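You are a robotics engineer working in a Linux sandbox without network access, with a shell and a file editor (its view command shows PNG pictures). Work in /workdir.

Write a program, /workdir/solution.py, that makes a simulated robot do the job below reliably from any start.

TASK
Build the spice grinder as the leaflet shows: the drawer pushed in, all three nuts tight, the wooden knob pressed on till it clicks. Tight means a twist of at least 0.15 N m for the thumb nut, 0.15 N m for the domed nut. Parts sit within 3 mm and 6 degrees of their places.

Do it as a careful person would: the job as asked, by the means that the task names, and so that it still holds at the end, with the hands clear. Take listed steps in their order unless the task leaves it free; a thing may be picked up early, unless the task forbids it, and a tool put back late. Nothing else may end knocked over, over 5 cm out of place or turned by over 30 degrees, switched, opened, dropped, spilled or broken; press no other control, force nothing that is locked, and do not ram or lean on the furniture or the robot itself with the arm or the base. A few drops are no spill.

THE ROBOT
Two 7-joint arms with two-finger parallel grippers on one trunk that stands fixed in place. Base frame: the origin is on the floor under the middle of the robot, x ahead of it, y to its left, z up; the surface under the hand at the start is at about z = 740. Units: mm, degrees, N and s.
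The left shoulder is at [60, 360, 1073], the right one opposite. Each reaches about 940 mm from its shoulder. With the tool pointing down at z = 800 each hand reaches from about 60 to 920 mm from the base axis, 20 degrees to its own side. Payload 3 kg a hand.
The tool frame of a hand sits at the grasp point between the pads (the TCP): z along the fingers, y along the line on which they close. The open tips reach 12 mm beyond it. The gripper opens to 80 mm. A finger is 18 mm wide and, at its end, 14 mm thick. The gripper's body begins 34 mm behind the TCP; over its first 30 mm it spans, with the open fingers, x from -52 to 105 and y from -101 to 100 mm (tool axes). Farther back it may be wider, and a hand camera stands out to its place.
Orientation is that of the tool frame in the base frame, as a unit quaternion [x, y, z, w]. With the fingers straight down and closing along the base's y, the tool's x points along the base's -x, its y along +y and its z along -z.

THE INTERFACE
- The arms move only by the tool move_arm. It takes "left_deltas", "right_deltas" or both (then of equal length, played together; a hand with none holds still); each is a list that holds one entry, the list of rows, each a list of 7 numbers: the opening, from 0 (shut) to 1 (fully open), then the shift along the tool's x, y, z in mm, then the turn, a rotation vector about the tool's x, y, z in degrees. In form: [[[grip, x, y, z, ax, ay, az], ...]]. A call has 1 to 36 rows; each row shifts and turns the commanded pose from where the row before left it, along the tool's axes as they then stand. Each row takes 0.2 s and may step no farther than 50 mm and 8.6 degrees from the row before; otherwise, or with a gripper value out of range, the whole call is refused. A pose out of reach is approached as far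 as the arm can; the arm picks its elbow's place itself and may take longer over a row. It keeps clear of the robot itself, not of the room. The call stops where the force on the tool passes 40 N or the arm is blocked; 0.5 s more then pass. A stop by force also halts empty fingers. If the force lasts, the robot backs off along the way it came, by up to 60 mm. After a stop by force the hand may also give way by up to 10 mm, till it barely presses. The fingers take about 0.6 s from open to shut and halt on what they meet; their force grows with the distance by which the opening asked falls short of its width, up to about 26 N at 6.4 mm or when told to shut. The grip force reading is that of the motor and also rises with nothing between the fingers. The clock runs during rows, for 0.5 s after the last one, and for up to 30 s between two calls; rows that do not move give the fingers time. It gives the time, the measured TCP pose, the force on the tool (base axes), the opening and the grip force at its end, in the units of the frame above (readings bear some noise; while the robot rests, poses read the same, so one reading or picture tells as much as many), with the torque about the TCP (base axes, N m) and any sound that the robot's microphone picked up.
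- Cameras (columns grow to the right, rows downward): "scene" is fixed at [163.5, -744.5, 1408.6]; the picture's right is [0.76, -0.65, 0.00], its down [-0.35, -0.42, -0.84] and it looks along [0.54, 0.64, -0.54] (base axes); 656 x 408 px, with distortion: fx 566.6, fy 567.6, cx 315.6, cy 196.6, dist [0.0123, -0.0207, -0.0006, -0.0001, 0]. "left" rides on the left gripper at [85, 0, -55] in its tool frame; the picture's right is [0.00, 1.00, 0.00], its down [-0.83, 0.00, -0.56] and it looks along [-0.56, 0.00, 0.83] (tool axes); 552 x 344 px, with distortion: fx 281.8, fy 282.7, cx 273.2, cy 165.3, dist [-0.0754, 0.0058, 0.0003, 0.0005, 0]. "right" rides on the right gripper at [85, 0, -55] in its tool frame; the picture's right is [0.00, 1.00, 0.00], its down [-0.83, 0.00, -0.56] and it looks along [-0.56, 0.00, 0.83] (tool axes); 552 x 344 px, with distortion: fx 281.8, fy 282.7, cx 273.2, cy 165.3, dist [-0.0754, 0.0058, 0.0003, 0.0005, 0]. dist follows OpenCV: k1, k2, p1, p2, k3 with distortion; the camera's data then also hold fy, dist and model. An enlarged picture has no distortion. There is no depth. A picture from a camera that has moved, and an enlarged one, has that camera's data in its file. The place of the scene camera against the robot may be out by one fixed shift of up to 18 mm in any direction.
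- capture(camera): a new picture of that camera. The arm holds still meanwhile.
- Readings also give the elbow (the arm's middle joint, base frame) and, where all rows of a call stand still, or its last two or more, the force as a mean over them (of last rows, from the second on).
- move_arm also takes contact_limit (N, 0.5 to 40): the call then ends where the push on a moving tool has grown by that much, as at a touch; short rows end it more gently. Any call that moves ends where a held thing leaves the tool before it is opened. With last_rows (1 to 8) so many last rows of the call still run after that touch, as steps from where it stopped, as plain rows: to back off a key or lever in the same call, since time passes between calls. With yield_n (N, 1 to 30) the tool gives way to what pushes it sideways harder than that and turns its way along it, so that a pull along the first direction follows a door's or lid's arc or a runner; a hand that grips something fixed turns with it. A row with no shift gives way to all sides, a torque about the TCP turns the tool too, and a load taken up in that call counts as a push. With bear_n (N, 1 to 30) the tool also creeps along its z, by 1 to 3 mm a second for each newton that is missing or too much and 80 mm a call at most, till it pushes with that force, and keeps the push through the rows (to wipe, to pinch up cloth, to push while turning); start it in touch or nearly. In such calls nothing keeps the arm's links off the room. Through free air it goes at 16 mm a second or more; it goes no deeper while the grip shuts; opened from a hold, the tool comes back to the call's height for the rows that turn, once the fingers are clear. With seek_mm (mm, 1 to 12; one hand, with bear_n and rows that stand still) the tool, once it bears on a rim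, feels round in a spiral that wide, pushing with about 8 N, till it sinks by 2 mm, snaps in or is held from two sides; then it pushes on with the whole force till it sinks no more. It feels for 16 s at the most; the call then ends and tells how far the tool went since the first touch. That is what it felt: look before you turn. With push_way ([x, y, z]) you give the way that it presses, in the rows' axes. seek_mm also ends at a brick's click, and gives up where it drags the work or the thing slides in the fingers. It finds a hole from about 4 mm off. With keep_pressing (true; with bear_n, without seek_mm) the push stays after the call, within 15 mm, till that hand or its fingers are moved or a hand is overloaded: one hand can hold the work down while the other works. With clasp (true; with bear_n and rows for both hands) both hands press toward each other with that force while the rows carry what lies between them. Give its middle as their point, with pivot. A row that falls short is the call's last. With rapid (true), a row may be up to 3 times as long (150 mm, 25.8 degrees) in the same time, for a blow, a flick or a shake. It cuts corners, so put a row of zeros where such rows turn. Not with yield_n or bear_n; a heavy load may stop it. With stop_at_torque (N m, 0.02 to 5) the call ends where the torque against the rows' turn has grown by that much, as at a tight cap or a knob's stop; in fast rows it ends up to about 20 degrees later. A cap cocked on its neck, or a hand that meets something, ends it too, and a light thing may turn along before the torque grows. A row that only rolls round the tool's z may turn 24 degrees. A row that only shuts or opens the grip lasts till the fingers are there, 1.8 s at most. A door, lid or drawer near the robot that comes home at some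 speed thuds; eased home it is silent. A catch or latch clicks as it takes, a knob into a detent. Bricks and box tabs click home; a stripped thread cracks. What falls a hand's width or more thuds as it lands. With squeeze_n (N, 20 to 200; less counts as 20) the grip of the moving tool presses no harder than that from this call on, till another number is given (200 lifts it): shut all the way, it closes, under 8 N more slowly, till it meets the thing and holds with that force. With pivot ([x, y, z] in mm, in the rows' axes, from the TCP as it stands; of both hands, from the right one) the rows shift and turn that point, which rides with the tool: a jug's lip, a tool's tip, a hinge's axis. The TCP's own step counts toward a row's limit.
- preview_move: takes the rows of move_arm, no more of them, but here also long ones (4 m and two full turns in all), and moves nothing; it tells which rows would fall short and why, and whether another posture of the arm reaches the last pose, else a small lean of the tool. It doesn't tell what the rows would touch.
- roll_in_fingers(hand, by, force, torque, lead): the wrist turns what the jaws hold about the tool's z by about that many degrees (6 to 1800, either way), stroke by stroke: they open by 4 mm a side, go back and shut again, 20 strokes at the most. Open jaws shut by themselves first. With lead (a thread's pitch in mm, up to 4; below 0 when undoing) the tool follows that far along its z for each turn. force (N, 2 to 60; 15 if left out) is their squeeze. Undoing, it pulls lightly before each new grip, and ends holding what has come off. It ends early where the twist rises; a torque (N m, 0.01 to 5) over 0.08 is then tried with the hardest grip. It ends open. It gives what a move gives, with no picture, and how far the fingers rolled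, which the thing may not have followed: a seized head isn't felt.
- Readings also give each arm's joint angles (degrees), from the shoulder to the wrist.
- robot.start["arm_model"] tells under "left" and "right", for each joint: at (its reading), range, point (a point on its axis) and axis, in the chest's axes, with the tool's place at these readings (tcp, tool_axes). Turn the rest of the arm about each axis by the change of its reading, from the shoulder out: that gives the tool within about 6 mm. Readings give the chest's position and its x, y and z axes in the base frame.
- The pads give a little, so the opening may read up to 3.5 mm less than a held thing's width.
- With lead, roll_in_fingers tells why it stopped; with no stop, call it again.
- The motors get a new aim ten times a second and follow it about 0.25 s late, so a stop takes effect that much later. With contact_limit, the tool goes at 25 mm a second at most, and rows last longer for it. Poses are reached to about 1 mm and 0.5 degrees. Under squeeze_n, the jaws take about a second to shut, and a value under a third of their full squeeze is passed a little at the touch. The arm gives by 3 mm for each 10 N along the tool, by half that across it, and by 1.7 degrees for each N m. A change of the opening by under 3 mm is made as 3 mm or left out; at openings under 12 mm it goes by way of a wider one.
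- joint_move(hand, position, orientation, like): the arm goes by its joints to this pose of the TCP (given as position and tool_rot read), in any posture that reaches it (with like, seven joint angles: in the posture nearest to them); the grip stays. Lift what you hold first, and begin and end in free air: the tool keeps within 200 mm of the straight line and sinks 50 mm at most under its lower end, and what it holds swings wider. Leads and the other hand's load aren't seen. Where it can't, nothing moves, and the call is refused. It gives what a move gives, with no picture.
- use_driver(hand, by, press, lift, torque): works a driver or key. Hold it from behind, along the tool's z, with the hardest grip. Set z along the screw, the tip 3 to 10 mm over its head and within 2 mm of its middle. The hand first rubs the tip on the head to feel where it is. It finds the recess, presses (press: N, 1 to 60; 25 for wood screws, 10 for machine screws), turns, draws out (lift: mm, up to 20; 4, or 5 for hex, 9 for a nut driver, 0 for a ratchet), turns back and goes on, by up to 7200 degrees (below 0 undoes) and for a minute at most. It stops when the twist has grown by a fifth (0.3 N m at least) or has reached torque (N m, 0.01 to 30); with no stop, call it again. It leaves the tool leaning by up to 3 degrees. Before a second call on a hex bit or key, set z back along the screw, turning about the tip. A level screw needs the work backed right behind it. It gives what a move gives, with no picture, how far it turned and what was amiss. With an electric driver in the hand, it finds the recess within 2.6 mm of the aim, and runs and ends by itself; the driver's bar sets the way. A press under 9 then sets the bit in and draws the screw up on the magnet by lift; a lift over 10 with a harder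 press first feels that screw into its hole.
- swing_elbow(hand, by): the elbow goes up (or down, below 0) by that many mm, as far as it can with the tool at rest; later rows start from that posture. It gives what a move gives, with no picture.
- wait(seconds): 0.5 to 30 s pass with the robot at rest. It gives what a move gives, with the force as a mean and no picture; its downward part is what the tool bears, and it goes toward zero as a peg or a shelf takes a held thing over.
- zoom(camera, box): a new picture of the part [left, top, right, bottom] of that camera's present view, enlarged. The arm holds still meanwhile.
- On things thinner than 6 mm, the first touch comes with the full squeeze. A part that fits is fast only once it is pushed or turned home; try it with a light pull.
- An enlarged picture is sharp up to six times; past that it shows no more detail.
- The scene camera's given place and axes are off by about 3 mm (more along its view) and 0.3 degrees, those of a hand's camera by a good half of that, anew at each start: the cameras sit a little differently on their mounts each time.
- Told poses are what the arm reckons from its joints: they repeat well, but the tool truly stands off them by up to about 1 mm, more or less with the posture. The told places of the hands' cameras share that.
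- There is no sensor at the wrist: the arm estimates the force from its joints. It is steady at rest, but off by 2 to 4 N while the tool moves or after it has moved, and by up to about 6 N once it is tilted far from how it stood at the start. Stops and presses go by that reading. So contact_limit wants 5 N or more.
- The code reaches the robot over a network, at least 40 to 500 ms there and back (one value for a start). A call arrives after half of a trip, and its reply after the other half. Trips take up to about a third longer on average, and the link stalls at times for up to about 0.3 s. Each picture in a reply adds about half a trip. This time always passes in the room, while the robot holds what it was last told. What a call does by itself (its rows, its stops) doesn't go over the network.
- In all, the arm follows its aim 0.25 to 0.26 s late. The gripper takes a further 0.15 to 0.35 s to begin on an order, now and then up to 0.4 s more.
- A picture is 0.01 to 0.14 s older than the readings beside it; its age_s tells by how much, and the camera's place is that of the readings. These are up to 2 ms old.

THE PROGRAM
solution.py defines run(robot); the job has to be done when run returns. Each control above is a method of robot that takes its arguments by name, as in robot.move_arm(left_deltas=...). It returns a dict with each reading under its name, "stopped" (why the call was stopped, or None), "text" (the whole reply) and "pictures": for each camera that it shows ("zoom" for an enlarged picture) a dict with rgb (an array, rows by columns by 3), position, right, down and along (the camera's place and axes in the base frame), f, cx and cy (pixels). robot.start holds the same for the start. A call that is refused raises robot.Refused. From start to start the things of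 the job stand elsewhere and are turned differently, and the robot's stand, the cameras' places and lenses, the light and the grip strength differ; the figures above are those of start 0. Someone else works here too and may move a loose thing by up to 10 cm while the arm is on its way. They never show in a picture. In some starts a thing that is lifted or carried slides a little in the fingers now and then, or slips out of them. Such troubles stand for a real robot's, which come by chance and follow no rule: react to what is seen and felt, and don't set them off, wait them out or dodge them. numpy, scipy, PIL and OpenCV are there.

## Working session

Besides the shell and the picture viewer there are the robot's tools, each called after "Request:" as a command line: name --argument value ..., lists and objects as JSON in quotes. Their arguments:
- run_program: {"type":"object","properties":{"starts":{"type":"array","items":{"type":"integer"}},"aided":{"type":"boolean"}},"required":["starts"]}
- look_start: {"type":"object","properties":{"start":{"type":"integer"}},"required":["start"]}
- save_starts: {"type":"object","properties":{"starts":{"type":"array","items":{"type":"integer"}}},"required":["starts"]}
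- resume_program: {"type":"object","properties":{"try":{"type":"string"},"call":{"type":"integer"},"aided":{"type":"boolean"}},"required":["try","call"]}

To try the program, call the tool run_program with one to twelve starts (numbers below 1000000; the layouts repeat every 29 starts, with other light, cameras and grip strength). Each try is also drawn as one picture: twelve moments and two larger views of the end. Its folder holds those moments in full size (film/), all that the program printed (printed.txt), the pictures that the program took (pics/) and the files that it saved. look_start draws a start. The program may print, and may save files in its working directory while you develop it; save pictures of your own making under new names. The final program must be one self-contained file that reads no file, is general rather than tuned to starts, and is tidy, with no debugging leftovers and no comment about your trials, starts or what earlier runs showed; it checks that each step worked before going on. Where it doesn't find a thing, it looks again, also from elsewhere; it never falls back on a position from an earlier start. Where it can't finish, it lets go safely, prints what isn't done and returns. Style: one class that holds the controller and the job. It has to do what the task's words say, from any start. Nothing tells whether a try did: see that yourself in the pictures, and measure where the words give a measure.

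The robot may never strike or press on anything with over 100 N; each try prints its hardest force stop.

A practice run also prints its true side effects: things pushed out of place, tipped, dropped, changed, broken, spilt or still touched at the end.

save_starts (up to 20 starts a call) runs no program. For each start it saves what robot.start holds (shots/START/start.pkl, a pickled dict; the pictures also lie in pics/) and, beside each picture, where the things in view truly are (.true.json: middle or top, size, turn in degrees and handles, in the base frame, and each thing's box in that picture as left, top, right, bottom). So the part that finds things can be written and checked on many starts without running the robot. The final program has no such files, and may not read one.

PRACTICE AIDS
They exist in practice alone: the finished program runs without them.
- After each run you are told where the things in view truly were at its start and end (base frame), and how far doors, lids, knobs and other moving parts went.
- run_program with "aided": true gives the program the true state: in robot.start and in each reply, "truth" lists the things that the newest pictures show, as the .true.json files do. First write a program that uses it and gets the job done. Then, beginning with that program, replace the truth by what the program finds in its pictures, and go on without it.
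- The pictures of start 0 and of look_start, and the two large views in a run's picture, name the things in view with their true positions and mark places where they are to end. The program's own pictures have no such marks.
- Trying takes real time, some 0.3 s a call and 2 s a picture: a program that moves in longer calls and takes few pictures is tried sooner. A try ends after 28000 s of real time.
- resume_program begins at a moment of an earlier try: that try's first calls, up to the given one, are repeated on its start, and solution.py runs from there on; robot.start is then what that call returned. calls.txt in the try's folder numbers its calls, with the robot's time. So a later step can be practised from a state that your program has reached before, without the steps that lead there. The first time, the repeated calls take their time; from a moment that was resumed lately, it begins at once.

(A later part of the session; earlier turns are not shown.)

```bash
cd /workdir && cat src/60_robot*
```

```text
# ---------------------------------------------------------------- the robot and the job

CAMERA_MOUNT = shift(85, 0, -55) @ turn(y=-34.21) @ turn(z=90)
STANDBY = {"left": shift(450, 520, 1160) @ DOWN, "right": shift(450, -520, 1160) @ DOWN}
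# Rounds of looks over the table: x, lean, y of the left hand, y of the right hand.
SURVEYS = (
    ((480, 20, 380, -60), (690, 0, 380, -60), (690, 0, 120, -330), (480, 20, 120, -330)),
    ((420, 15, 20, -450), (740, 10, 220, -250), (740, 10, 480, -150), (420, 15, 480, 20)),
)
SEARCH_ORDER = ("leaflet", "case", "drawer", "hopper", "bridge", "rest", "crank", "ring", "knob",
                "collar", "bushing", "first thumb nut", "second thumb nut", "domed nut", "shaft")
# In the case's frame: room to work round it, to slide it, and to bring the drawer.
CASE_ROOM = block(None, 110, 102, (-5, 300))
SLIDING_ROOM = block(None, 88, 80, (-5, 300))
DRAWER_ROOM = (block(None, (-58, 80), (-222, 0), (11, 300)),
               block(None, (-115, 160), (-290, 0), (70, 300)))
# The fingers that stop the crank straddle its far end; that hand lies below the other one.
CRANK_FORK = shift(THROW + 1, 0, -3) @ turn(z=180) @ DOWN @ turn(y=-75)
UNDER_CRANK = list(itertools.product((66, 77, 88, 99), (-8, 8), range(-135, 0, 12)))
HIGH = TABLE_Z + 235
FARTHEST = 980
SURROUNDINGS = list(itertools.product((-18, 18), (-18, 18), (-25, 8)))
# The way of the drawer's leading corner into the case: shifts from its seat, and the drawer's turn.
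DRAWER_ENTRY = ((-3, -110, 2, 5), (-3, -102, 2, 5), (-3, -100, 0, 5), (-3, -94, 0, 5),
                (1.6, -94, 0, 5), (1.6, -94, 0, 2.5), (1.6, -94, 0, 0), (0.5, -86, 0, 0))
PECKS = ((0, 0), (1.5, 0), (-1.5, 0), (0, 1.3), (0, -1.3), (3, 0), (-3, 0))


class GrinderBuilder:
    """Drives both arms and builds the grinder. A step that fails raises RuntimeError."""

    def __init__(self, robot):
        self.robot = robot
        self.reading = dict(robot.start)
        self.arms = {hand: arm_model(robot.start, hand) for hand in HANDS}
        self.opening = dict.fromkeys(HANDS, 80.0)
        self.lens = {}
        self.camera_fix = {}
        self.table_colour = {}
        self.loose = {}
        self.fitted = {}
        self.load = None
        self.clicked = False
        self.flats = 0.0
        self.wanted = None
        self.approach = None
        self.mishaps = []

    # ------------------------------------------------------------ moving

    def call(self, control, **arguments):
        reply = getattr(self.robot, control)(**arguments)
        self.reading.update(reply)
        self.clicked |= bool(re.search("heard:.*(snap|click)", reply["text"]))
        return reply

    def tool(self, hand):
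        pose = shift(*self.reading[hand + "_position"])
        pose[:3, :3] = Rotation.from_quat(self.reading[hand + "_tool_rot"]).as_matrix()
        return pose

    def gap(self, hand):
        return self.reading[hand + "_finger_gap"]

    def rows(self, hand, poses):
        steps = [inv(a) @ b for a, b in zip([self.tool(hand)] + poses, poses)]
        return [[self.opening[hand] / 80, *map(float, step[:3, 3]), *map(float, rotation_of(step))]
                for step in steps]

    def follow(self, hand, poses, **options):
        """Move through poses; tells whether the hand got there without a stop."""
        while poses:
            poses = between(self.tool(hand), poses[0], 48)[:-1] + poses
            chunk, poses = poses[:36], poses[36:]
            reply = self.call("move_arm", **{hand + "_deltas": [self.rows(hand, chunk)]}, **options)
            if self.carried(hand) and not self.opening[hand]:
                self.check_grip(reply["stopped"])
            allowed = 4 if "out of reach" in reply["text"] else np.inf if options else 12
            if reply["stopped"] or norm((self.tool(hand) - chunk[-1])[:3, 3]) > allowed:
                return False
        return True

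    def move(self, hand, pose, step=40.0, **options):
        return self.follow(hand, between(self.tool(hand), pose, step), **options)

    def stay(self, hand, rows=1, **options):
        return self.follow(hand, [self.tool(hand)] * rows, **options)

    def set_opening(self, hand, opening):
        self.opening[hand] = float(opening)
        self.stay(hand)

    def settle(self, hand, pose):
        """Repeat a short move until the measured pose is the one asked for."""
        for _ in range(4):
            error = inv(self.tool(hand)) @ pose
            if max(norm(error[:2, 3]), abs(error[2, 3]) / 2, norm(rotation_of(error))) < 0.55:
                break
            if not self.move(hand, pose):
                raise RuntimeError(f"the {hand} hand does not get where it should")

    def withdraw(self, hand, distance):
        self.move(hand, self.tool(hand) @ shift(z=-distance), step=15)

    # ------------------------------------------------------------ where things are

    def pose_of(self, name):
        if self.load and self.load["name"] == name:
            return self.tool(self.load["hand"]) @ inv(self.load["grasp"])
        return self.pose_of("case") @ self.fitted[name] if name in self.fitted else self.loose[name]

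    def names(self, *without):
        return [name for name in [*self.loose, *self.fitted] if name not in without]

    def body(self, name):
        """A thing's solids in its own frame; the case's include what has been fitted to it."""
        parts = self.fitted.items() if name == "case" else ()
        return SOLIDS[name] + [s for part, pose in parts for s in placed(SOLIDS[part], pose)]

    def solids(self, *without):
        return [s for name in self.names(*without) for s in placed(SOLIDS[name], self.pose_of(name))]

    def points(self, *without):
        """Points to keep clear of. No hand gets under the fitted crank, as hands come from above."""
        points = [carry(self.pose_of(name), cloud(name)) for name in self.names(*without)]
        if "crank" in self.fitted and "crank" not in without:
            points.append(carry(self.pose_of("crank"), UNDER_CRANK))
        return np.vstack(points)

    def obstacles(self):
        return self.points(self.load and self.load["name"]) if self.loose else np.zeros((0, 3))

    def carried(self, hand):
        """The solids of what a hand holds, in its tool frame."""
        if self.load and self.load["hand"] == hand:
            return placed(SOLIDS[self.load["name"]], inv(self.load["grasp"]))
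        return []

    # ------------------------------------------------------------ paths

    def courses(self, hand, goal, floor, margin):
        """Ways over the table to above the goal, the best first. A load is kept low."""
        start, load = self.tool(hand), self.carried(hand)
        solids = PALM + finger_solids(self.gap(hand) if load else 80)
        shape = np.vstack([surface_points(s, 14) for s in solids] + [surface_points(s, 6) for s in load])
        heights = height_map(self.obstacles(), margin)
        first, last = at_height(start, 0), at_height(goal, 0)
        vias = [[(560, np.clip((start[1, 3] + goal[1, 3]) / 2, -350, 350), 0)], []]
        if load:
            vias += [[carry(turn(z=angle), (radius, 0, 0)) + place[:3, 3]] for angle in range(0, 360, 45)
                     for radius, place in ((150, last), (170, (first + last) / 2))]
        else:
            floor = max(floor, min(start[2, 3], goal[2, 3]))
        options = []
        for via, long_way in itertools.product(vias, (False, True)):
            poses = [first] + between(first, last, 20 if load else 30, long_way, via)
            needed = np.maximum(clear_heights(heights, shape, poses), floor)
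            needed = ndimage.maximum_filter1d(needed, 3)
            needed = ndimage.grey_closing(needed, 5) if load else np.minimum(
                np.maximum.accumulate(needed), np.maximum.accumulate(needed[::-1])[::-1])
            risk = len(poses) + (needed - needed.min()).sum() / 30 + 99 * long_way
            if load:
                places = np.array(poses)[:, :3, 3]
                over_case = np.abs(carry(inv(self.loose["case"]), places)[:, :2]).max(axis=1) < 75
                near_edge = (places[:, 0] < 390) | (np.abs(places[:, 1]) > 480)
                risk += 6 * np.count_nonzero(over_case | near_edge)
            options.append((risk, [at_height(pose, z) for pose, z in zip(poses, needed)]))
        return [course for _, course in sorted(options, key=lambda option: option[0])]

    def route(self, hand, goal, floor):
        """A path up, across and down to the goal that is in reach and clear of things."""
        start, load, points = self.tool(hand), self.carried(hand), self.obstacles()
        closing = PALM + finger_solids(self.gap(hand) if load else self.opening[hand])
        for margin in (14, 4):
            for extra, course in itertools.product((0, 40, 90), self.courses(hand, goal, floor, margin)):
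                stops = [raised(pose, extra) for pose in course]
                stops[0] = at_height(start, max(start[2, 3], stops[0][2, 3]))
                stops[-1] = at_height(goal, max(goal[2, 3], stops[-1][2, 3]))
                legs = [between(a, b, 25 if load else 45) for a, b in zip([start] + stops, stops + [goal])
                        if not np.allclose(a, b, atol=0.01)]
                path = [pose for leg in legs for pose in leg] or [goal]
                joints, room = solve_arm(self.arms[hand], path)
                away = [norm(pose[:2, 3] - start[:2, 3]) > 1 for pose in path[:-1]] + [True]
                if (room[away].min() > 1 and np.abs(np.diff(joints, axis=0)).max(initial=0) < 60
                        and forearm_clearance(self.arms[hand], joints[away], points).min() > 0
                        and clearances(closing, between(stops[-1], goal, 15), points).min() > 1):
                    return path
        raise RuntimeError(f"there is no free path for the {hand} hand")

    def travel(self, hand, goal, floor=HIGH):
        if not self.follow(hand, self.route(hand, goal, floor)):
            raise RuntimeError(f"the {hand} hand was stopped on its way")

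    def contorted(self, hand):
        """Whether an arm has drifted far from the posture that the plans reckon with."""
        joints = solve_arm(self.arms[hand], [self.tool(hand)])[0]
        elbow = arm_posture(self.arms[hand], joints)[2][3, 0]
        return (norm(elbow - self.reading[hand + "_elbow"]) > 110
                or np.abs(joints[0] - self.reading[hand + "_joint angles"]).max() > 80)

    def stand_by(self, *hands):
        """Take hands out of the way, and give their arms their easy posture back."""
        for hand in hands:
            pose = STANDBY[hand]
            if norm(self.tool(hand)[:3, 3] - pose[:3, 3]) > 20:
                self.travel(hand, pose)
            if self.contorted(hand):
                self.straighten(hand)

    def escape(self, hand):
        """Bring back a hand that has no ordinary way left: up and in, then by its joints."""
        for inward in (0, 40, 80):
            tool = self.tool(hand)
            if tool[2, 3] < HIGH + 60:
                home = (self.arms[hand]["point"][0] - tool[:3, 3]) * (1, 1, 0)
                self.move(hand, shift(*inward * home / norm(home)) @ at_height(tool, HIGH + 90), step=20)
        if self.tool(hand)[2, 3] > HIGH + 30:
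            self.straighten(hand)

    def straighten(self, hand):
        pose = STANDBY[hand]
        self.call("joint_move", hand=hand, position=pose[:3, 3].tolist(),
                  orientation=Rotation.from_matrix(pose[:3, :3]).as_quat().tolist(),
                  like=solve_arm(self.arms[hand], [pose])[0][0].tolist())

    def make_way(self, hand, *idle):
        """Get ready to work with one hand."""
        self.stand_by(*[other for other in idle if other != hand])
        if self.contorted(hand):
            self.stand_by(hand)

    def strain(self, hand, poses, opening, points, twist=0):
        """How awkward each tool pose is to get into along the tool; infinite where it can't be."""
        poses, fingers, costs = np.array(poses), finger_solids(opening), np.full(len(poses), np.inf)
        good = np.flatnonzero((lowest(fingers, poses) > 0.8) & (lowest(PALM, poses) > 3.5))
        if len(good):
            changes = [np.eye(4), shift(z=-45)] + [turn(z=twist * k / 2) for k in (-2, -1, 1, 2) if twist]
            joints, room = solve_arm(self.arms[hand], np.vstack([poses[good] @ change for change in changes]))
            room = room.reshape(-1, len(good)).min(axis=0)
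            good, joints, room = good[room > 4], joints[:len(good)][room > 4], room[room > 4]
        if len(good):
            poses = poses[good]
            bulk = np.min([clearances(swept(PALM, 45), poses, points), lowest(PALM, poses),
                           forearm_clearance(self.arms[hand], joints, points)], axis=0)
            tips = clearances(swept(fingers, 45), poses, points)
            cost = (np.maximum(0, 15 - bulk) ** 2 / 12 + np.maximum(0, 8 - tips) ** 2 / 6
                    + np.maximum(0, 25 - room) / 3 + [abs(heading_of(p)) / 90 for p in poses])
            for failed in [pose for owner, pose in self.mishaps if owner == hand]:
                apart = norm((poses - failed)[:, :3] @ ((50, 0), (0, 0), (0, -50), (1, 1)), axis=(1, 2))
                cost += np.maximum(0, 15 - apart / 3)
            costs[good] = np.where((bulk > 3.5) & (tips > 1.0), cost, np.inf)
        return costs

    def takers(self, name, ways):
        """The (cost, hand, hold) in which a part can be taken, roughly from the easiest on."""
        pose, points = self.pose_of(name), self.points(name)
        step = 2 if is_tipped(pose) else 4
        for level in sorted({way["cost"] // step for way in ways}):
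            options = []
            for hand, side in zip(HANDS, (pose[1, 3], -pose[1, 3])):
                for opening in {way["opening"] for way in ways} if side > -190 else ():
                    alike = [w for w in ways if (w["opening"], w["cost"] // step) == (opening, level)]
                    costs = self.strain(hand, [pose @ w["taken"] for w in alike], opening, points) if alike else ()
                    options += [(cost + way["cost"] - min(side, 100) / 40, hand, way)
                                for cost, way in zip(costs, alike) if cost < np.inf]
            yield level * step, sorted(options, key=lambda option: option[0])[:16]

    def plan(self, name, goals, purpose):
        """The best hand, hold and goal for taking a part to one of the goals, or None."""
        if not goals or self.covered(name):
            return None
        pose, points = self.pose_of(name), self.points(name)
        known, twist = {}, 50 * ((name, purpose) == ("crank", "fit"))
        changes = [np.eye(4)] + [shift(x=85)] * ((name, purpose) == ("drawer", "fit"))
        best, choice, least = np.inf, None, min(extra for _, extra in goals)
        for level, options in self.takers(name, holds(name, pose, purpose)):
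            for cost, hand, way in options:
                if cost + least + 1 >= best:
                    break
                targets = [goal @ way["grasp"] for goal, _ in goals]
                drops = np.clip(1.5 - lowest(finger_solids(0), targets), 0, 6) * is_tipped(pose)
                targets = [raised(target, drop) for target, drop in zip(targets, drops)]
                keys = [(hand, *np.round(target[:3], 2).flat) for target in targets]
                fresh = [k for k, key in enumerate(keys) if key not in known]
                if fresh:
                    costs = sum(self.strain(hand, [targets[k] @ change for k in fresh],
                                            way["width"] + 9, points, twist) for change in changes)
                    known.update(zip([keys[k] for k in fresh], costs))
                for (goal, extra), key, target, drop in zip(goals, keys, targets, drops):
                    swing = abs(wrap(heading_of(target) - heading_of(pose @ way["taken"])))
                    total = cost + extra + known[key] + swing / 120 + drop
                    if total < best:
                        best, choice = total, (hand, way, goal)
            if best < level + least + 6:
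                break
        return choice

    # ------------------------------------------------------------ seeing

    def view_of(self, hand, picture):
        camera = shift(*picture["position"])
        axes = np.transpose([picture["right"], picture["down"], picture["along"]])
        camera[:3, :3] = Rotation.from_matrix(axes).as_matrix()
        tool = self.tool(hand)
        return dict(rgb=np.ascontiguousarray(picture["rgb"], np.uint8), told=inv(tool) @ camera,
                    camera=tool @ self.camera_fix.get(hand, CAMERA_MOUNT), tool=tool, hand=hand,
                    fx=picture["f"], fy=picture.get("fy", picture["f"]), cx=picture["cx"],
                    cy=picture["cy"], dist=picture.get("dist", [0.0] * 5),
                    table=self.table_colour.get(hand),
                    hands=placed(finger_solids(self.gap(hand)), tool))

    def look(self, hand, around=None):
        """A view from a hand's camera; enlarged round some points, if they are given."""
        if around is None:
            self.lens[hand] = self.call("capture", camera=hand)["pictures"][hand]
            return self.view_of(hand, self.lens[hand])
        whole = self.view_of(hand, self.lens[hand])
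        size = np.array(whole["rgb"].shape[1::-1])
        pixels = np.clip(project(whole, around)[0], 0, size)
        half = size / 2 * np.clip(((np.ptp(pixels, axis=0) + 36) / size).max(), 1 / 5, 1)
        middle = np.clip((pixels.min(axis=0) + pixels.max(axis=0)) / 2, half, size - half)
        box = [int(value) for value in (*(middle - half), *(middle + half))]
        return self.view_of(hand, self.call("zoom", camera=hand, box=box)["pictures"]["zoom"])

    def look_at(self, hand, name):
        return self.look(hand, carry(self.pose_of(name), cloud(name)))

    def calibrate(self, views):
        """Find how each camera truly sits, from the open fingers in its views."""
        for hand in HANDS:
            own = [view for view in views if view["hand"] == hand]
            in_tool = [dict(view, camera=CAMERA_MOUNT, hands=[]) for view in own]
            offset, found = fit_pose(OPEN_PADS, np.eye(4), in_tool, [], (3, 3, 3, 0.01, 0.01, 0.01), 9)
            if found < 0.4:
                raise RuntimeError(f"the {hand} camera does not show its fingers")
            self.camera_fix[hand], self.table_colour[hand] = inv(offset) @ CAMERA_MOUNT, table_colour(own)
            for view in own:
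                view.update(camera=view["tool"] @ self.camera_fix[hand], table=self.table_colour[hand])

    def sweep(self, stations):
        """Views of the table from both hands."""
        views = []
        for number, (x, lean, *sides) in enumerate(stations):
            goals = {hand: shift(x, y, 1020) @ DOWN @ turn(y=lean) for hand, y in zip(HANDS, sides)}
            if number == 0:
                for hand in sorted(HANDS, key=lambda h: -abs(goals[h][1, 3])):
                    self.travel(hand, goals[hand], floor=1020)
            else:
                rows = {hand: self.rows(hand, between(self.tool(hand), goals[hand])) for hand in HANDS}
                count = max(map(len, rows.values())) + 1
                self.call("move_arm", **{
                    hand + "_deltas": [own + [own[0][:1] + [0.0] * 6] * (count - len(own))]
                    for hand, own in rows.items()})
            for hand in HANDS:
                views.append(self.look(hand))
                views[-1]["hands"] += placed(self.carried(hand), self.tool(hand))
        return views

    def match(self, name, pose, views, known):
        """A thing's pose refined from a guess, and how well the views bear it out."""
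        solids, spread = self.body(name), (3, 3, 1, 0.5, 0.5, 10 if is_tipped(pose) else 4)
        if name == "crank":
            spread = (3, 3, 3, 3, 3, 4)
        pose, edges = fit_pose(solids, pose, views, known, spread, 8)
        colours = colour_share(solids, pose, views, known)
        return grounded(name, pose), (2 * edges + colours) * (min(edges, colours) > 0.27)

    def search(self, name, views, known, wall, ways):
        """The pose of a thing on the table, or None if nothing in the views is like it."""
        allowed = GRID[..., 0] < (wall - 70 if name == "leaflet" else min(wall - 20, FARTHEST))
        best, choice, layer = 0.0, None, layer_maker(views, known)
        for lie, yaws in ways:
            for score, guess in candidates(layer, self.body(name), lie, yaws, allowed, 3):
                pose, likeness = self.match(name, guess, views, known) if score > 0.27 else (None, 0)
                if likeness and score + likeness > best:
                    best, choice = score + likeness, pose
        return choice

    def inspect(self, name):
        """Look closely from two sides at a part that may lie any way; tells whether it is there."""
        points = carry(self.loose[name], cloud(name))
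        middle = (points.min(axis=0) + points.max(axis=0)) / 2
        hand, others, views = HANDS[int(middle[1] < 0)], self.solids(name), []
        poses = [shift(*middle[:2], HIGH) @ turn(z=heading) @ DOWN @ shift(x=ahead)
                 for heading in range(-60, 61, 30) for ahead in (40, 150)]
        poses = [pose for pose, room in zip(poses, solve_arm(self.arms[hand], poses)[1])
                 if room > 8 and not hidden(middle[None], (pose @ CAMERA_MOUNT)[:3, 3], others)[0]]
        if not poses:
            return True
        self.make_way(hand, *HANDS)
        for pose in (poses[0], poses[-1]):
            self.travel(hand, pose)
            views.append(self.look(hand, middle + (points - middle) * (1 + 40 / np.ptp(points, axis=0).max())))
        pose = self.likeliest_lie(name, views, middle) if is_round(name) else self.loose[name]
        for spread in ((3, 3, 1, 1, 1, 4), (1, 1, 2, 5, 5, 2)):
            pose = fit_pose(SOLIDS[name], pose, views, others, spread, 8)[0]
        self.loose[name] = grounded(name, pose)
        return any(self.measure(name, [view], (2, 2, 1, 1, 1, 2), 6) is not None for view in views)

    def review(self, name):
        """Make sure how a part lies; if it is gone from its place, search for it."""
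        if not self.inspect(name):
            del self.loose[name]
            self.survey()

    def likeliest_lie(self, name, views, middle):
        """Try every way in which a round part may lie near a place, against each view by itself."""
        solids, others, options = SOLIDS[name], self.solids(name), []
        layer, near = layer_maker(views, others), norm(GRID - middle[:2], axis=-1) < 30
        for lie, yaw in [(lie, yaw) for lie, yaws in lies(name) for yaw in yaws]:
            (_, pose), tally = candidates(layer, solids, lie, [yaw], near, 1)[0], 0.0
            for view in views:
                pose = fit_pose(solids, pose, [view], others, (3, 3, 0.5, 1, 1, 8), 8)[0]
                tally += edge_tally(placed(solids, pose), view, others)
            options.append((tally, pose))
        return max(options, key=lambda option: option[0])[1]

    def survey(self):
        """Find everything that lies on the table, from further places where need be."""
        missing = [name for name in SEARCH_ORDER if name not in self.fitted
                   and not (self.load and self.load["name"] == name)]
        views, known = [], []
        for stations in SURVEYS:
            any_way = bool(self.loose)
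            views += self.sweep(stations)
            if len(self.camera_fix) < len(HANDS):
                self.calibrate(views)
            wall = wall_distance(views)
            for name in [name for name in missing if name in self.loose]:
                guess = grounded(name, self.loose[name])
                pose, likeness = self.match(name, guess, views, self.solids(name, *self.fitted))
                if likeness:
                    self.loose[name] = pose
                    known += placed(self.body(name), pose)
                    missing.remove(name)
            for name in list(missing):
                pose = self.search(name, views, known, wall, lies(name)[:None if any_way else 1])
                if pose is None:
                    continue
                if name == "case":
                    pose = self.facing(pose, views)
                self.loose[name] = pose
                if any_way and name in SEATS and not self.inspect(name):
                    del self.loose[name]
                    continue
                known += placed(self.body(name), self.loose[name])
                missing.remove(name)
            if not missing:
                return self.find_crank(views) if "crank" in self.fitted else True
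        raise RuntimeError("not found: " + ", ".join(missing))

    def facing(self, case, views):
        """The case's pose, turned so that its opening is on the side where it shows dark."""
        if "drawer" in self.fitted:
            return case @ turn(z=180 * (case[:2, 0] @ self.loose["case"][:2, 0] < 0))
        face = np.array([(x, -58.3, z) for x in range(-35, 36, 5) for z in range(20, 52, 5)])
        closed = [dict(solid, holes=()) for solid in placed(SOLIDS["case"], case)]
        for stations in (SURVEYS[1], None):
            darkness = [colour_votes(views, "black", points, closed).sum()
                        - colour_votes(views, "dark wood", points, closed).sum()
                        for points in (carry(case, face), carry(case @ turn(z=180), face))]
            if abs(darkness[0] - darkness[1]) > 0.4 * len(face) or stations is None:
                return case @ turn(z=180 * np.argmax(darkness))
            views = views + self.sweep(stations)

    def measure(self, name, views, spread, reach, guesses=(), axes=np.eye(4), least=0.33, enough=0.62):
        """The pose of a part near one of the guesses, or None if it is not seen.

        At least a share of its edges must be found; once enough are, further guesses are left untried.
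        """
        others, pose, edges = self.solids(name), None, -1.0
        for guess in guesses or [self.pose_of(name)]:
            fit = fit_pose(SOLIDS[name], guess, views, others, spread, reach, axes)
            if fit[1] > edges + 0.02:
                pose, edges = fit
            if edges > enough:
                break
        colours = colour_share(SOLIDS[name], pose, views, others)
        return pose if edges > least and edges + colours > least + 0.37 else None

    def relocate(self, name, view):
        """Measure a part on the table anew; it may lie flat or be propped up."""
        spread = (3, 3, 0.8, 0.3, 0.3, 5 if is_tipped(self.loose[name]) else 2)
        if name == "crank":
            spread = (3, 3, 2, 4, 4, 2)
        guesses = [shift(x, y) @ self.loose[name] for x, y in itertools.product((0, -8, 8), repeat=2)]
        pose = self.measure(name, [view], spread, 7, guesses, enough=0.5)
        if pose is None:
            raise RuntimeError(f"the {name} is not where it was")
        self.loose[name] = grounded(name, pose)

    def check_grip(self, stopped):
        if "left the tool" in str(stopped) or self.gap(self.load["hand"]) < self.load["width"] / 2:
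            name, self.load = self.load["name"], None
            if name != "case":
                del self.loose[name]
            raise RuntimeError(f"the {name} slipped out of the fingers")

    def check_load(self):
        """Measure how the part lies in the fingers; tells whether it is still held well."""
        hand, name = self.load["hand"], self.load["name"]
        view, tool = self.look_at(hand, name), self.tool(hand)
        guesses = [tool @ shift(z=slide) @ inv(self.load["grasp"]) for slide in (0, 6, 12, -6)]
        pose = self.measure(name, [view], (2, 0.2, 2, 0.7, 4, 0.7), 7, guesses, tool, least=0.41)
        if pose is not None:
            self.load["grasp"] = inv(pose) @ tool
        return pose is not None and abs(self.gap(hand) - self.load["width"]) < 3
```

```bash
cd /workdir && sed -n 1,400p src/70_job.py
```

```text
    def check_neighbours(self, name, view):
        """Stop if something that should show near a part is gone from its place."""
        for other in self.loose:
            if norm(self.loose[other][:2, 3] - self.loose[name][:2, 3]) < 170:
                solids = placed(SOLIDS[other], self.loose[other])
                colour = main_colour(solids)
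                points = np.vstack([surface_points(s, 2) for s in solids if s["colour"] == colour])
                votes = colour_votes([view], colour, points, self.solids())
                if len(votes) > 0.15 * len(points) and votes.mean() < 0.15:
                    raise RuntimeError(f"the {other} has been moved")

    # ------------------------------------------------------------ taking and putting down

    def pick(self, name, hand, way):
        self.make_way(hand, *HANDS)
        self.opening[hand] = way["opening"]
        before = self.loose[name] @ way["taken"] @ shift(z=-45)
        self.wanted, self.approach = name, (hand, self.loose[name] @ way["taken"])
        self.travel(hand, at_height(before, HIGH))
        self.check_neighbours(name, self.look(hand))
        self.travel(hand, before, floor=0)
        self.relocate(name, self.look_at(hand, name))
        grasp = self.loose[name] @ way["taken"]
        self.close_in(hand, grasp)
        self.set_opening(hand, 0)
        if not way["least"] < self.gap(hand) < way["width"] + min(4.0, way["width"] / 2):
            self.set_opening(hand, way["opening"])
            self.withdraw(hand, 45)
            raise RuntimeError(f"the fingers missed the {name}")
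        self.load = dict(hand=hand, name=name, grasp=way["grasp"], width=self.gap(hand))
        if name != "case":
            self.move(hand, raised(self.tool(hand), 18), step=6)

    def let_go(self):
        """Open the fingers and draw them back; returns where the part was left."""
        hand, name = self.load["hand"], self.load["name"]
        pose = self.pose_of(name)
        self.set_opening(hand, self.gap(hand) + 9)
        self.load, self.loose[name] = None, pose
        self.withdraw(hand, 45)
        return pose

    def put_down(self, goal):
        """Set the part in hand on the table; one that is not upright may roll or topple."""
        hand, name = self.load["hand"], self.load["name"]
        self.travel(hand, raised(goal, 18) @ self.load["grasp"], floor=0)
        depth = 2 if self.check_load() else 18
        self.settle(hand, raised(goal, 12) @ self.load["grasp"])
        tips = lowest(finger_solids(self.gap(hand) + 9), [goal @ self.load["grasp"]])[0]
        self.move(hand, raised(goal, max(-depth, 0.5 - tips)) @ self.load["grasp"], step=3, contact_limit=6)
        left = self.let_go()
        if tilt_of(goal) < 1:
            self.loose[name] = on_table(*left[:2, 3], yaw_of(left))
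        else:
            self.loose[name] = settled(name, goal)
            self.review(name)

    def slide_case(self, goal):
        """The case is too heavy to hang from its rim, so it is drawn over the table."""
        hand = self.load["hand"]
        grasp = self.load["grasp"] = inv(self.loose["case"]) @ self.tool(hand)
        path = [raised(pose, 2) @ grasp for pose in table_path(self.loose["case"], goal, 6, 2.5)]
        arrived = self.follow(hand, path + [raised(path[-1], -2)])
        self.let_go()
        self.check_case(hand, slewed=True)
        if not arrived:
            raise RuntimeError("the case was held up on its way")

    # ------------------------------------------------------------ thinking ahead

    def kept_free(self, case, lane):
        """The room that is needed to bring the case to a pose, and to work on it there."""
        rooms = placed([CASE_ROOM, *DRAWER_ROOM] if lane else [CASE_ROOM], case)
        return rooms + [room for pose in table_path(self.loose["case"], case, 25, 12)
                        for room in placed([SLIDING_ROOM], pose)]

    def free_places(self, name, case, lying=False):
        """Spots where a part is handy and in no one's way, each as poses with their costs."""
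        own, points = cloud(name), self.points(name)
        middle = (own[:, :2].min(axis=0) + own[:, :2].max(axis=0)) / 2
        radius = norm(own[:, :2] - middle, axis=1).max()
        if lying:
            radius = max(radius, np.ptp(own[:, 2]) / 2) + 15
        spots = np.array([(x, y, TABLE_Z + np.ptp(own[:, 2]))
                          for x in range(440, 741, 20) for y in range(-440, 441, 20)])
        gaps = [cKDTree(points[points[:, 2] > TABLE_Z + z, :2]).query(spots[:, :2])[0] - margin
                for z, margin in ((-5, 25), (35, 45))]
        gaps += [distance_to(room, carry(inv(room["frame"]), spots))
                 for room in self.kept_free(case, "drawer" not in self.fitted)]
        free = np.min(gaps, axis=0) - radius
        costs = (norm(spots - self.pose_of(name)[:3, 3], axis=1) / 80 + np.abs(spots[:, 1]) / 200
                 + np.maximum(0, 35 - free) / 6)
        yaws = (-45, 0, 45, 135, 180, 225)
        if is_round(name) or name == "drawer":
            yaws = range(0, 360, 30) if is_round(name) else range(-135, -44, 30)
        chosen = []
        for k in np.argsort(costs):
            if free[k] > 0 and all(norm(spots[k] - spots[other]) > 60 for other in chosen):
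                chosen.append(k)
        return [[(on_table(*spots[k, :2], yaw) @ shift(*-middle), costs[k]) for yaw in yaws]
                for k in chosen]

    def covered(self, name):
        """Whether another part lies on a part; where the crank overlaps one, it is the crank."""
        lifted = raised(self.loose[name], 7)
        points = self.points(name, *self.fitted, "case")
        return name != "crank" and clearances(SOLIDS[name], [lifted], points)[0] < -0.5

    def neighbour(self, name):
        """The nearest small part beside a given one."""
        own = cKDTree(carry(self.loose[name], cloud(name)))
        gaps = {other: own.query(carry(pose, cloud(other)))[0].min()
                for other, pose in self.loose.items() if other in SEATS and other != name}
        if min(gaps.values(), default=np.inf) > 90:
            raise RuntimeError(f"the {name} is out of reach")
        return min(gaps, key=gaps.get)

    @contextlib.contextmanager
    def imagined(self):
        """Moves that are thought out in here leave the known places as they were."""
        saved = dict(self.loose), dict(self.fitted)
        try:
            yield
        finally:
            self.loose, self.fitted = saved

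    def seats(self, name):
        """The poses in the case's frame in which a part may be fitted."""
        if name == "crank":
            return self.crank_seats()
        seat = levelled(self.fitted["crank"] @ shift(THROW, 0, 8)) if name == "knob" else SEATS[name][0]
        if name == "drawer":
            return [seat @ shift(y=-48)]
        return [seat @ turn(z=yaw) for yaw in range(0, 360, 15 if is_round(name) else 180)]

    def plan_fitting(self, name):
        return self.plan(name, [(self.loose["case"] @ seat, 0) for seat in self.seats(name)], "fit")

    def places_aside(self, name, case):
        return [place for spot in self.free_places(name, case)[:8] for place in spot]

    def places_to_fit_from(self, name, case):
        places = []
        for spot in self.free_places(name, case):
            for group in [spot] if is_round(name) else [[place] for place in spot]:
                with self.imagined():
                    self.loose[name] = group[0][0]
                    places += group if self.plan_fitting(name) else []
            if len(places) >= 5 * len(spot):
                break
        return places

    def places_to_lie(self, name, case, tilts):
        """Places to let a tipped part go at. One that stays tipped is best taken by its top."""
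        places = []
        for spot, tilt in itertools.product(self.free_places(name, case, True)[:5], tilts):
            lie = resting(name, tilt)
            rest = tilt_of(settled(name, lie))
            for place, cost in spot:
                top = carry(place, (120, 0, 0)) - case[:3, 3]
                awkward = 5 + rest / 12 + 3 * place[0, 0] + max(0, 230 - norm(top)) / 8
                places.append((place @ lie, cost + abs(tilt - rest) / 4 + awkward * (rest > 1)))
        return places

    def think_move(self, name, places, case, may_clear=True):
        """Moves that bring a part to one of places(name, case), after what hems it in.

        A tipped part that cannot be stood up there is stood up part way, or else brought nearer.
        """
        moves, pose = [], self.loose[name]
        for _ in range(3 if may_clear else 1):
            choice = self.plan(name, places(name, case), "move")
            for tilts, purpose in ((better_tilts(name, pose), "move"), ([tilt_of(pose)], "fetch")
                                   ) if is_round(name) and is_tipped(pose) else ():
                choice = choice or self.plan(name, self.places_to_lie(name, case, tilts), purpose)
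            if choice:
                self.loose[name] = settled(name, choice[2])
                return moves + [(name, *choice)]
            if may_clear:
                moves += self.think_move(self.neighbour(name), self.places_aside, case, False)
        raise RuntimeError(f"the {name} cannot be taken")

    def think_slide(self, station):
        """Moves that bring the case to a station, changing the hold where one won't do."""
        path, moves = [self.loose["case"], *table_path(self.loose["case"], station, 25, 8)], []
        while len(path) > 1:
            points, options = self.points("case"), []
            for _, takers in self.takers("case", holds("case", path[0], "move")):
                for cost, hand, way in takers:
                    costs = self.strain(hand, [p @ way["taken"] for p in path], way["opening"], points)
                    count = np.argmax(np.append(costs, np.inf))
                    options.append((cost + costs[:count].max(initial=0) - 30 * count, count, hand, way))
            _, count, hand, way = min(options, key=lambda option: option[0], default=[0] * 4)
            if count < 2 or len(moves) > 2:
                raise RuntimeError("the case cannot be brought there")
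            path = path[count - 1:]
            self.loose["case"] = path[0]
            moves.append(("case", hand, way, path[0]))
        return moves

    def think_fitting(self, name):
        """The moves that make a part ready to be fitted, and the plan for fitting it."""
        moves = []
        for _ in range(6):
            choice = self.plan_fitting(name)
            if choice:
                return moves, choice
            moves += self.think_move(name, self.places_to_fit_from, self.loose["case"])
        raise RuntimeError(f"no hold was found for the {name}")

    def carry_out(self, moves):
        """Make moves, up to one whose outcome calls for a new plan."""
        for name, hand, way, goal in moves:
            self.pick(name, hand, way)
            (self.slide_case if name == "case" else self.put_down)(goal)
            if tilt_of(goal) > 1:
                return

    def make_ready(self, name):
        """Bring a part to where it can be fitted from; returns the hand, hold and seat for that."""
        for _ in range(9):
            with self.imagined():
                moves, (hand, way, goal) = self.think_fitting(name)
            if not moves:
                return hand, way, inv(self.loose["case"]) @ goal
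            self.carry_out(moves)
        raise RuntimeError(f"the {name} cannot be made ready")

    def take(self, name):
        """Pick a part up in a hold that can fit it; returns the seat that it is to go to."""
        hand, way, seat = self.make_ready(name)
        self.pick(name, hand, way)
        return seat

    def in_the_way(self, case):
        """The things that would hinder bringing the case to a pose, or the work there."""
        names, slack = [], 7 * (case is self.loose["case"])
        for lane, group in ((False, {"drawer"}), (True, self.loose.keys() - {"case", "drawer"})):
            points = {name: carry(self.loose[name], cloud(name)[::9]) for name in group}
            owners = np.repeat(list(points), [len(own) for own in points.values()])
            points = np.vstack(list(points.values()))
            for room in self.kept_free(case, lane):
                names += owners[inside(room, carry(inv(room["frame"]), points), slack)].tolist()
        return sorted(set(names))

    def stations(self):
        """Poses for the case, handiest first, each with the parts that lie in its way."""
        now = self.loose["case"]
        poses = [on_table(x, y, yaw) for x, y, yaw in itertools.product(
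            range(560, 701, 20), range(-80, 101, 20), range(-195, 16, 15))]
        if 550 < now[0, 3] < 710 and abs(now[1, 3]) < 110 and now[1, 0] < 0.4:
            poses.append(now)
        options = []
        for pose in poses:
            names = self.in_the_way(pose)
            if not {"leaflet", "rest"} & set(names):
                cost = (7 * len(names) + 10 * (pose is not now) + norm(pose[:2, 3] - now[:2, 3]) / 80
                        + norm(pose[:2, 3] - (610, 0)) / 20 + abs(wrap(yaw_of(pose) + 90)) / 100
                        + abs(wrap(yaw_of(pose) - yaw_of(now))) / 60)
                options.append((cost, pose, names))
        tried = []
        for _, pose, names in sorted(options, key=lambda option: option[0]):
            if all(norm((inv(pose) @ other - np.eye(4)) @ (0, 80, 0, 1)) > 35 for other in tried):
                tried.append(pose)
                yield pose, names

    def rehearse(self):
        """Think the building through; returns the first part that could not be fitted."""
        for name, (seat, _) in SEATS.items():
            try:
                self.think_fitting(name)
            except RuntimeError:
                return name
            self.fitted[name] = seat
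            del self.loose[name]
        return None

    def think_station(self):
        """Moves that bring the case where the hands can work, and parts where they can get them."""
        for station, first in itertools.islice(self.stations(), 40):
            while len(set(first)) == len(first):
                with self.imagined():
                    try:
                        moves = [move for name in first
                                 for move in self.think_move(name, self.places_aside, station)]
                        if station is not self.loose["case"]:
                            moves += self.think_slide(station)
                    except RuntimeError:
                        break
                    first.append(self.rehearse())
                if first[-1] is None:
                    return moves
        raise RuntimeError("there is no room to work on the case")

    # ------------------------------------------------------------ the steps

    def station_case(self):
        for _ in range(8):
            moves = self.think_station()
            if not moves:
                return
            self.carry_out(moves)

    def check_case(self, hand, slewed=False):
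        """Measure the case from where a hand is, which may have slewed it; returns the view."""
        view, case, grip = self.look(hand), self.loose["case"], shift(*self.tool(hand)[:3, 3])
        guesses = [grip @ turn(z=angle) @ inv(grip) @ on_table(*case[:2, 3], yaw_of(case))
                   for angle in (sorted(range(-18, 19, 3), key=abs) if slewed else (0,))]
        case = self.measure("case", [view], (2, 2, 1, 0.25, 0.25, 1), 6 + 3 * slewed, guesses)
        if case is None:
            raise RuntimeError("the case is not where it was")
        self.loose["case"] = case
        return view

    def check_hold(self):
        """Stop if the part in hand has shifted; it is then taken to hang lower than it did."""
        if not self.check_load():
            self.load["grasp"] = self.load["grasp"] @ shift(z=-12)
            raise RuntimeError(f"the {self.load['name']} has shifted in the fingers")

    def aim(self, name, seat):
        """Measure the case and the part in hand; returns the pose the part is to reach."""
        hand = self.load["hand"]
        view = self.check_case(hand)
        self.check_hold()
        goal = self.loose["case"] @ seat
        if name in GUIDES:
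            guide, point = GUIDES[name]
            if name == "knob" and not self.find_crank([view, self.look_at(hand, guide)]):
                raise RuntimeError("the crank is not seen")
            close = self.look(hand, carry(self.pose_of(guide) @ shift(*point), SURROUNDINGS))
            pose = self.measure(guide, [view, close], (0.4, 0.4, 0.5, 0.3, 0.3, 0.5), 3)
            goal[:2, 3] = carry(self.pose_of(guide) if pose is None else pose, point)[:2]
        return goal

    def bear_down(self, hand, poses, force, **options):
        """Move through poses while pressing straight down."""
        down = [float(value) for value in -self.tool(hand)[2, :3]]
        self.follow(hand, poses, bear_n=force, push_way=down, **options)

    def lower(self, name, seat, slack):
        """Lower the part in hand on to its seat, until it is no more than slack above it."""
        hand, entry = self.load["hand"], SEATS[name][1] - seat[2, 3]
        top = self.points(*self.loose.keys() - {"case"}, name)[:, 2].max() - TABLE_Z - seat[2, 3]
        goal = self.loose["case"] @ seat
        self.travel(hand, raised(goal, max(top, entry) + 12) @ self.load["grasp"], floor=0)
        if top > entry + 10:
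            goal = self.aim(name, seat)
            self.settle(hand, raised(goal, top + 8) @ self.load["grasp"])

        def left():
            return self.pose_of(name)[2, 3] - goal[2, 3]

        # The knob would tip in the fingers if it were dragged about, so it is set down anew.
        for x, y in PECKS if name == "knob" else [(0, 0)] * 3:
            self.move(hand, raised(goal, entry + 8) @ self.load["grasp"], step=10)
            goal = self.aim(name, seat)
            grasp = self.load["grasp"] @ shift(x, y)
            self.settle(hand, raised(goal, entry + 2.5) @ grasp)
            self.move(hand, raised(goal, -2) @ grasp, step=3, contact_limit=6)
            if left() > slack and name != "knob":
                self.bear_down(hand, [self.tool(hand)] * 4, 9, seek_mm=4)
                self.check_load()
            if left() <= slack and norm(self.pose_of(name)[:2, 3] - goal[:2, 3]) < 4:
                return goal
            self.move(hand, raised(self.tool(hand), max(0, entry + 8 - left())), step=5)
        raise RuntimeError(f"the {name} does not go on")

    def find_crank(self, views):
        """Measure the crank on its shaft, where it swings freely and droops until it is clamped."""
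        clamped = "domed nut" in self.fitted and self.seated("domed nut", SEATS["domed nut"][0])
        hub = self.loose["case"] @ SEATS["crank"][0] @ turn(z=yaw_of(self.fitted["crank"]))
        droops = [shift(20) @ turn(y=angle) @ shift(-20) for angle in ((2.5, 0) if clamped else (13, 7, 1))]
        arm, others = list(itertools.product(range(25, 97, 3), (-5, 0, 5), (8,))), self.solids("crank")

        def redness(yaw):
            votes = colour_votes(views, "red", carry(hub @ turn(z=yaw) @ droops[0], arm), others)
            return (votes - 0.4).sum() - abs(yaw) / 10

        from_above = views[0]["tool"][2, 2] < -0.8
        likeliest = max(range(-180, 180, 3), key=redness) if from_above else 0
        guesses = [hub @ turn(z=likeliest + yaw) @ droop
                   for yaw in ((0, -3, 3) if from_above else (0, -3, 3, -6, 6, -9, 9)) for droop in droops]
        spread = (1, 1, 0.7, 0.8, 0.8, 2) if clamped else (0.6, 0.6, 1.5, 1, 1, 2)
        pose = self.measure("crank", views, spread, 7, guesses, least=0.33 if from_above else 0.15)
        if pose is not None:
            self.fitted["crank"] = inv(self.loose["case"]) @ pose
            if "knob" in self.fitted:
                self.fitted["knob"] = self.seats("knob")[0]
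        return pose is not None

    def sighted(self, hand, name):
        """Measure the case and a part on it; tells whether the part was seen."""
        view, close = self.check_case(hand), self.look_at(hand, name)
        if name == "crank":
            return self.find_crank([view, close])
        pose = self.measure(name, [close], (0.6, 0.6, 3, 1, 1, 2), 7)
        if pose is not None:
            self.fitted[name] = inv(self.loose["case"]) @ pose
        return pose is not None
```

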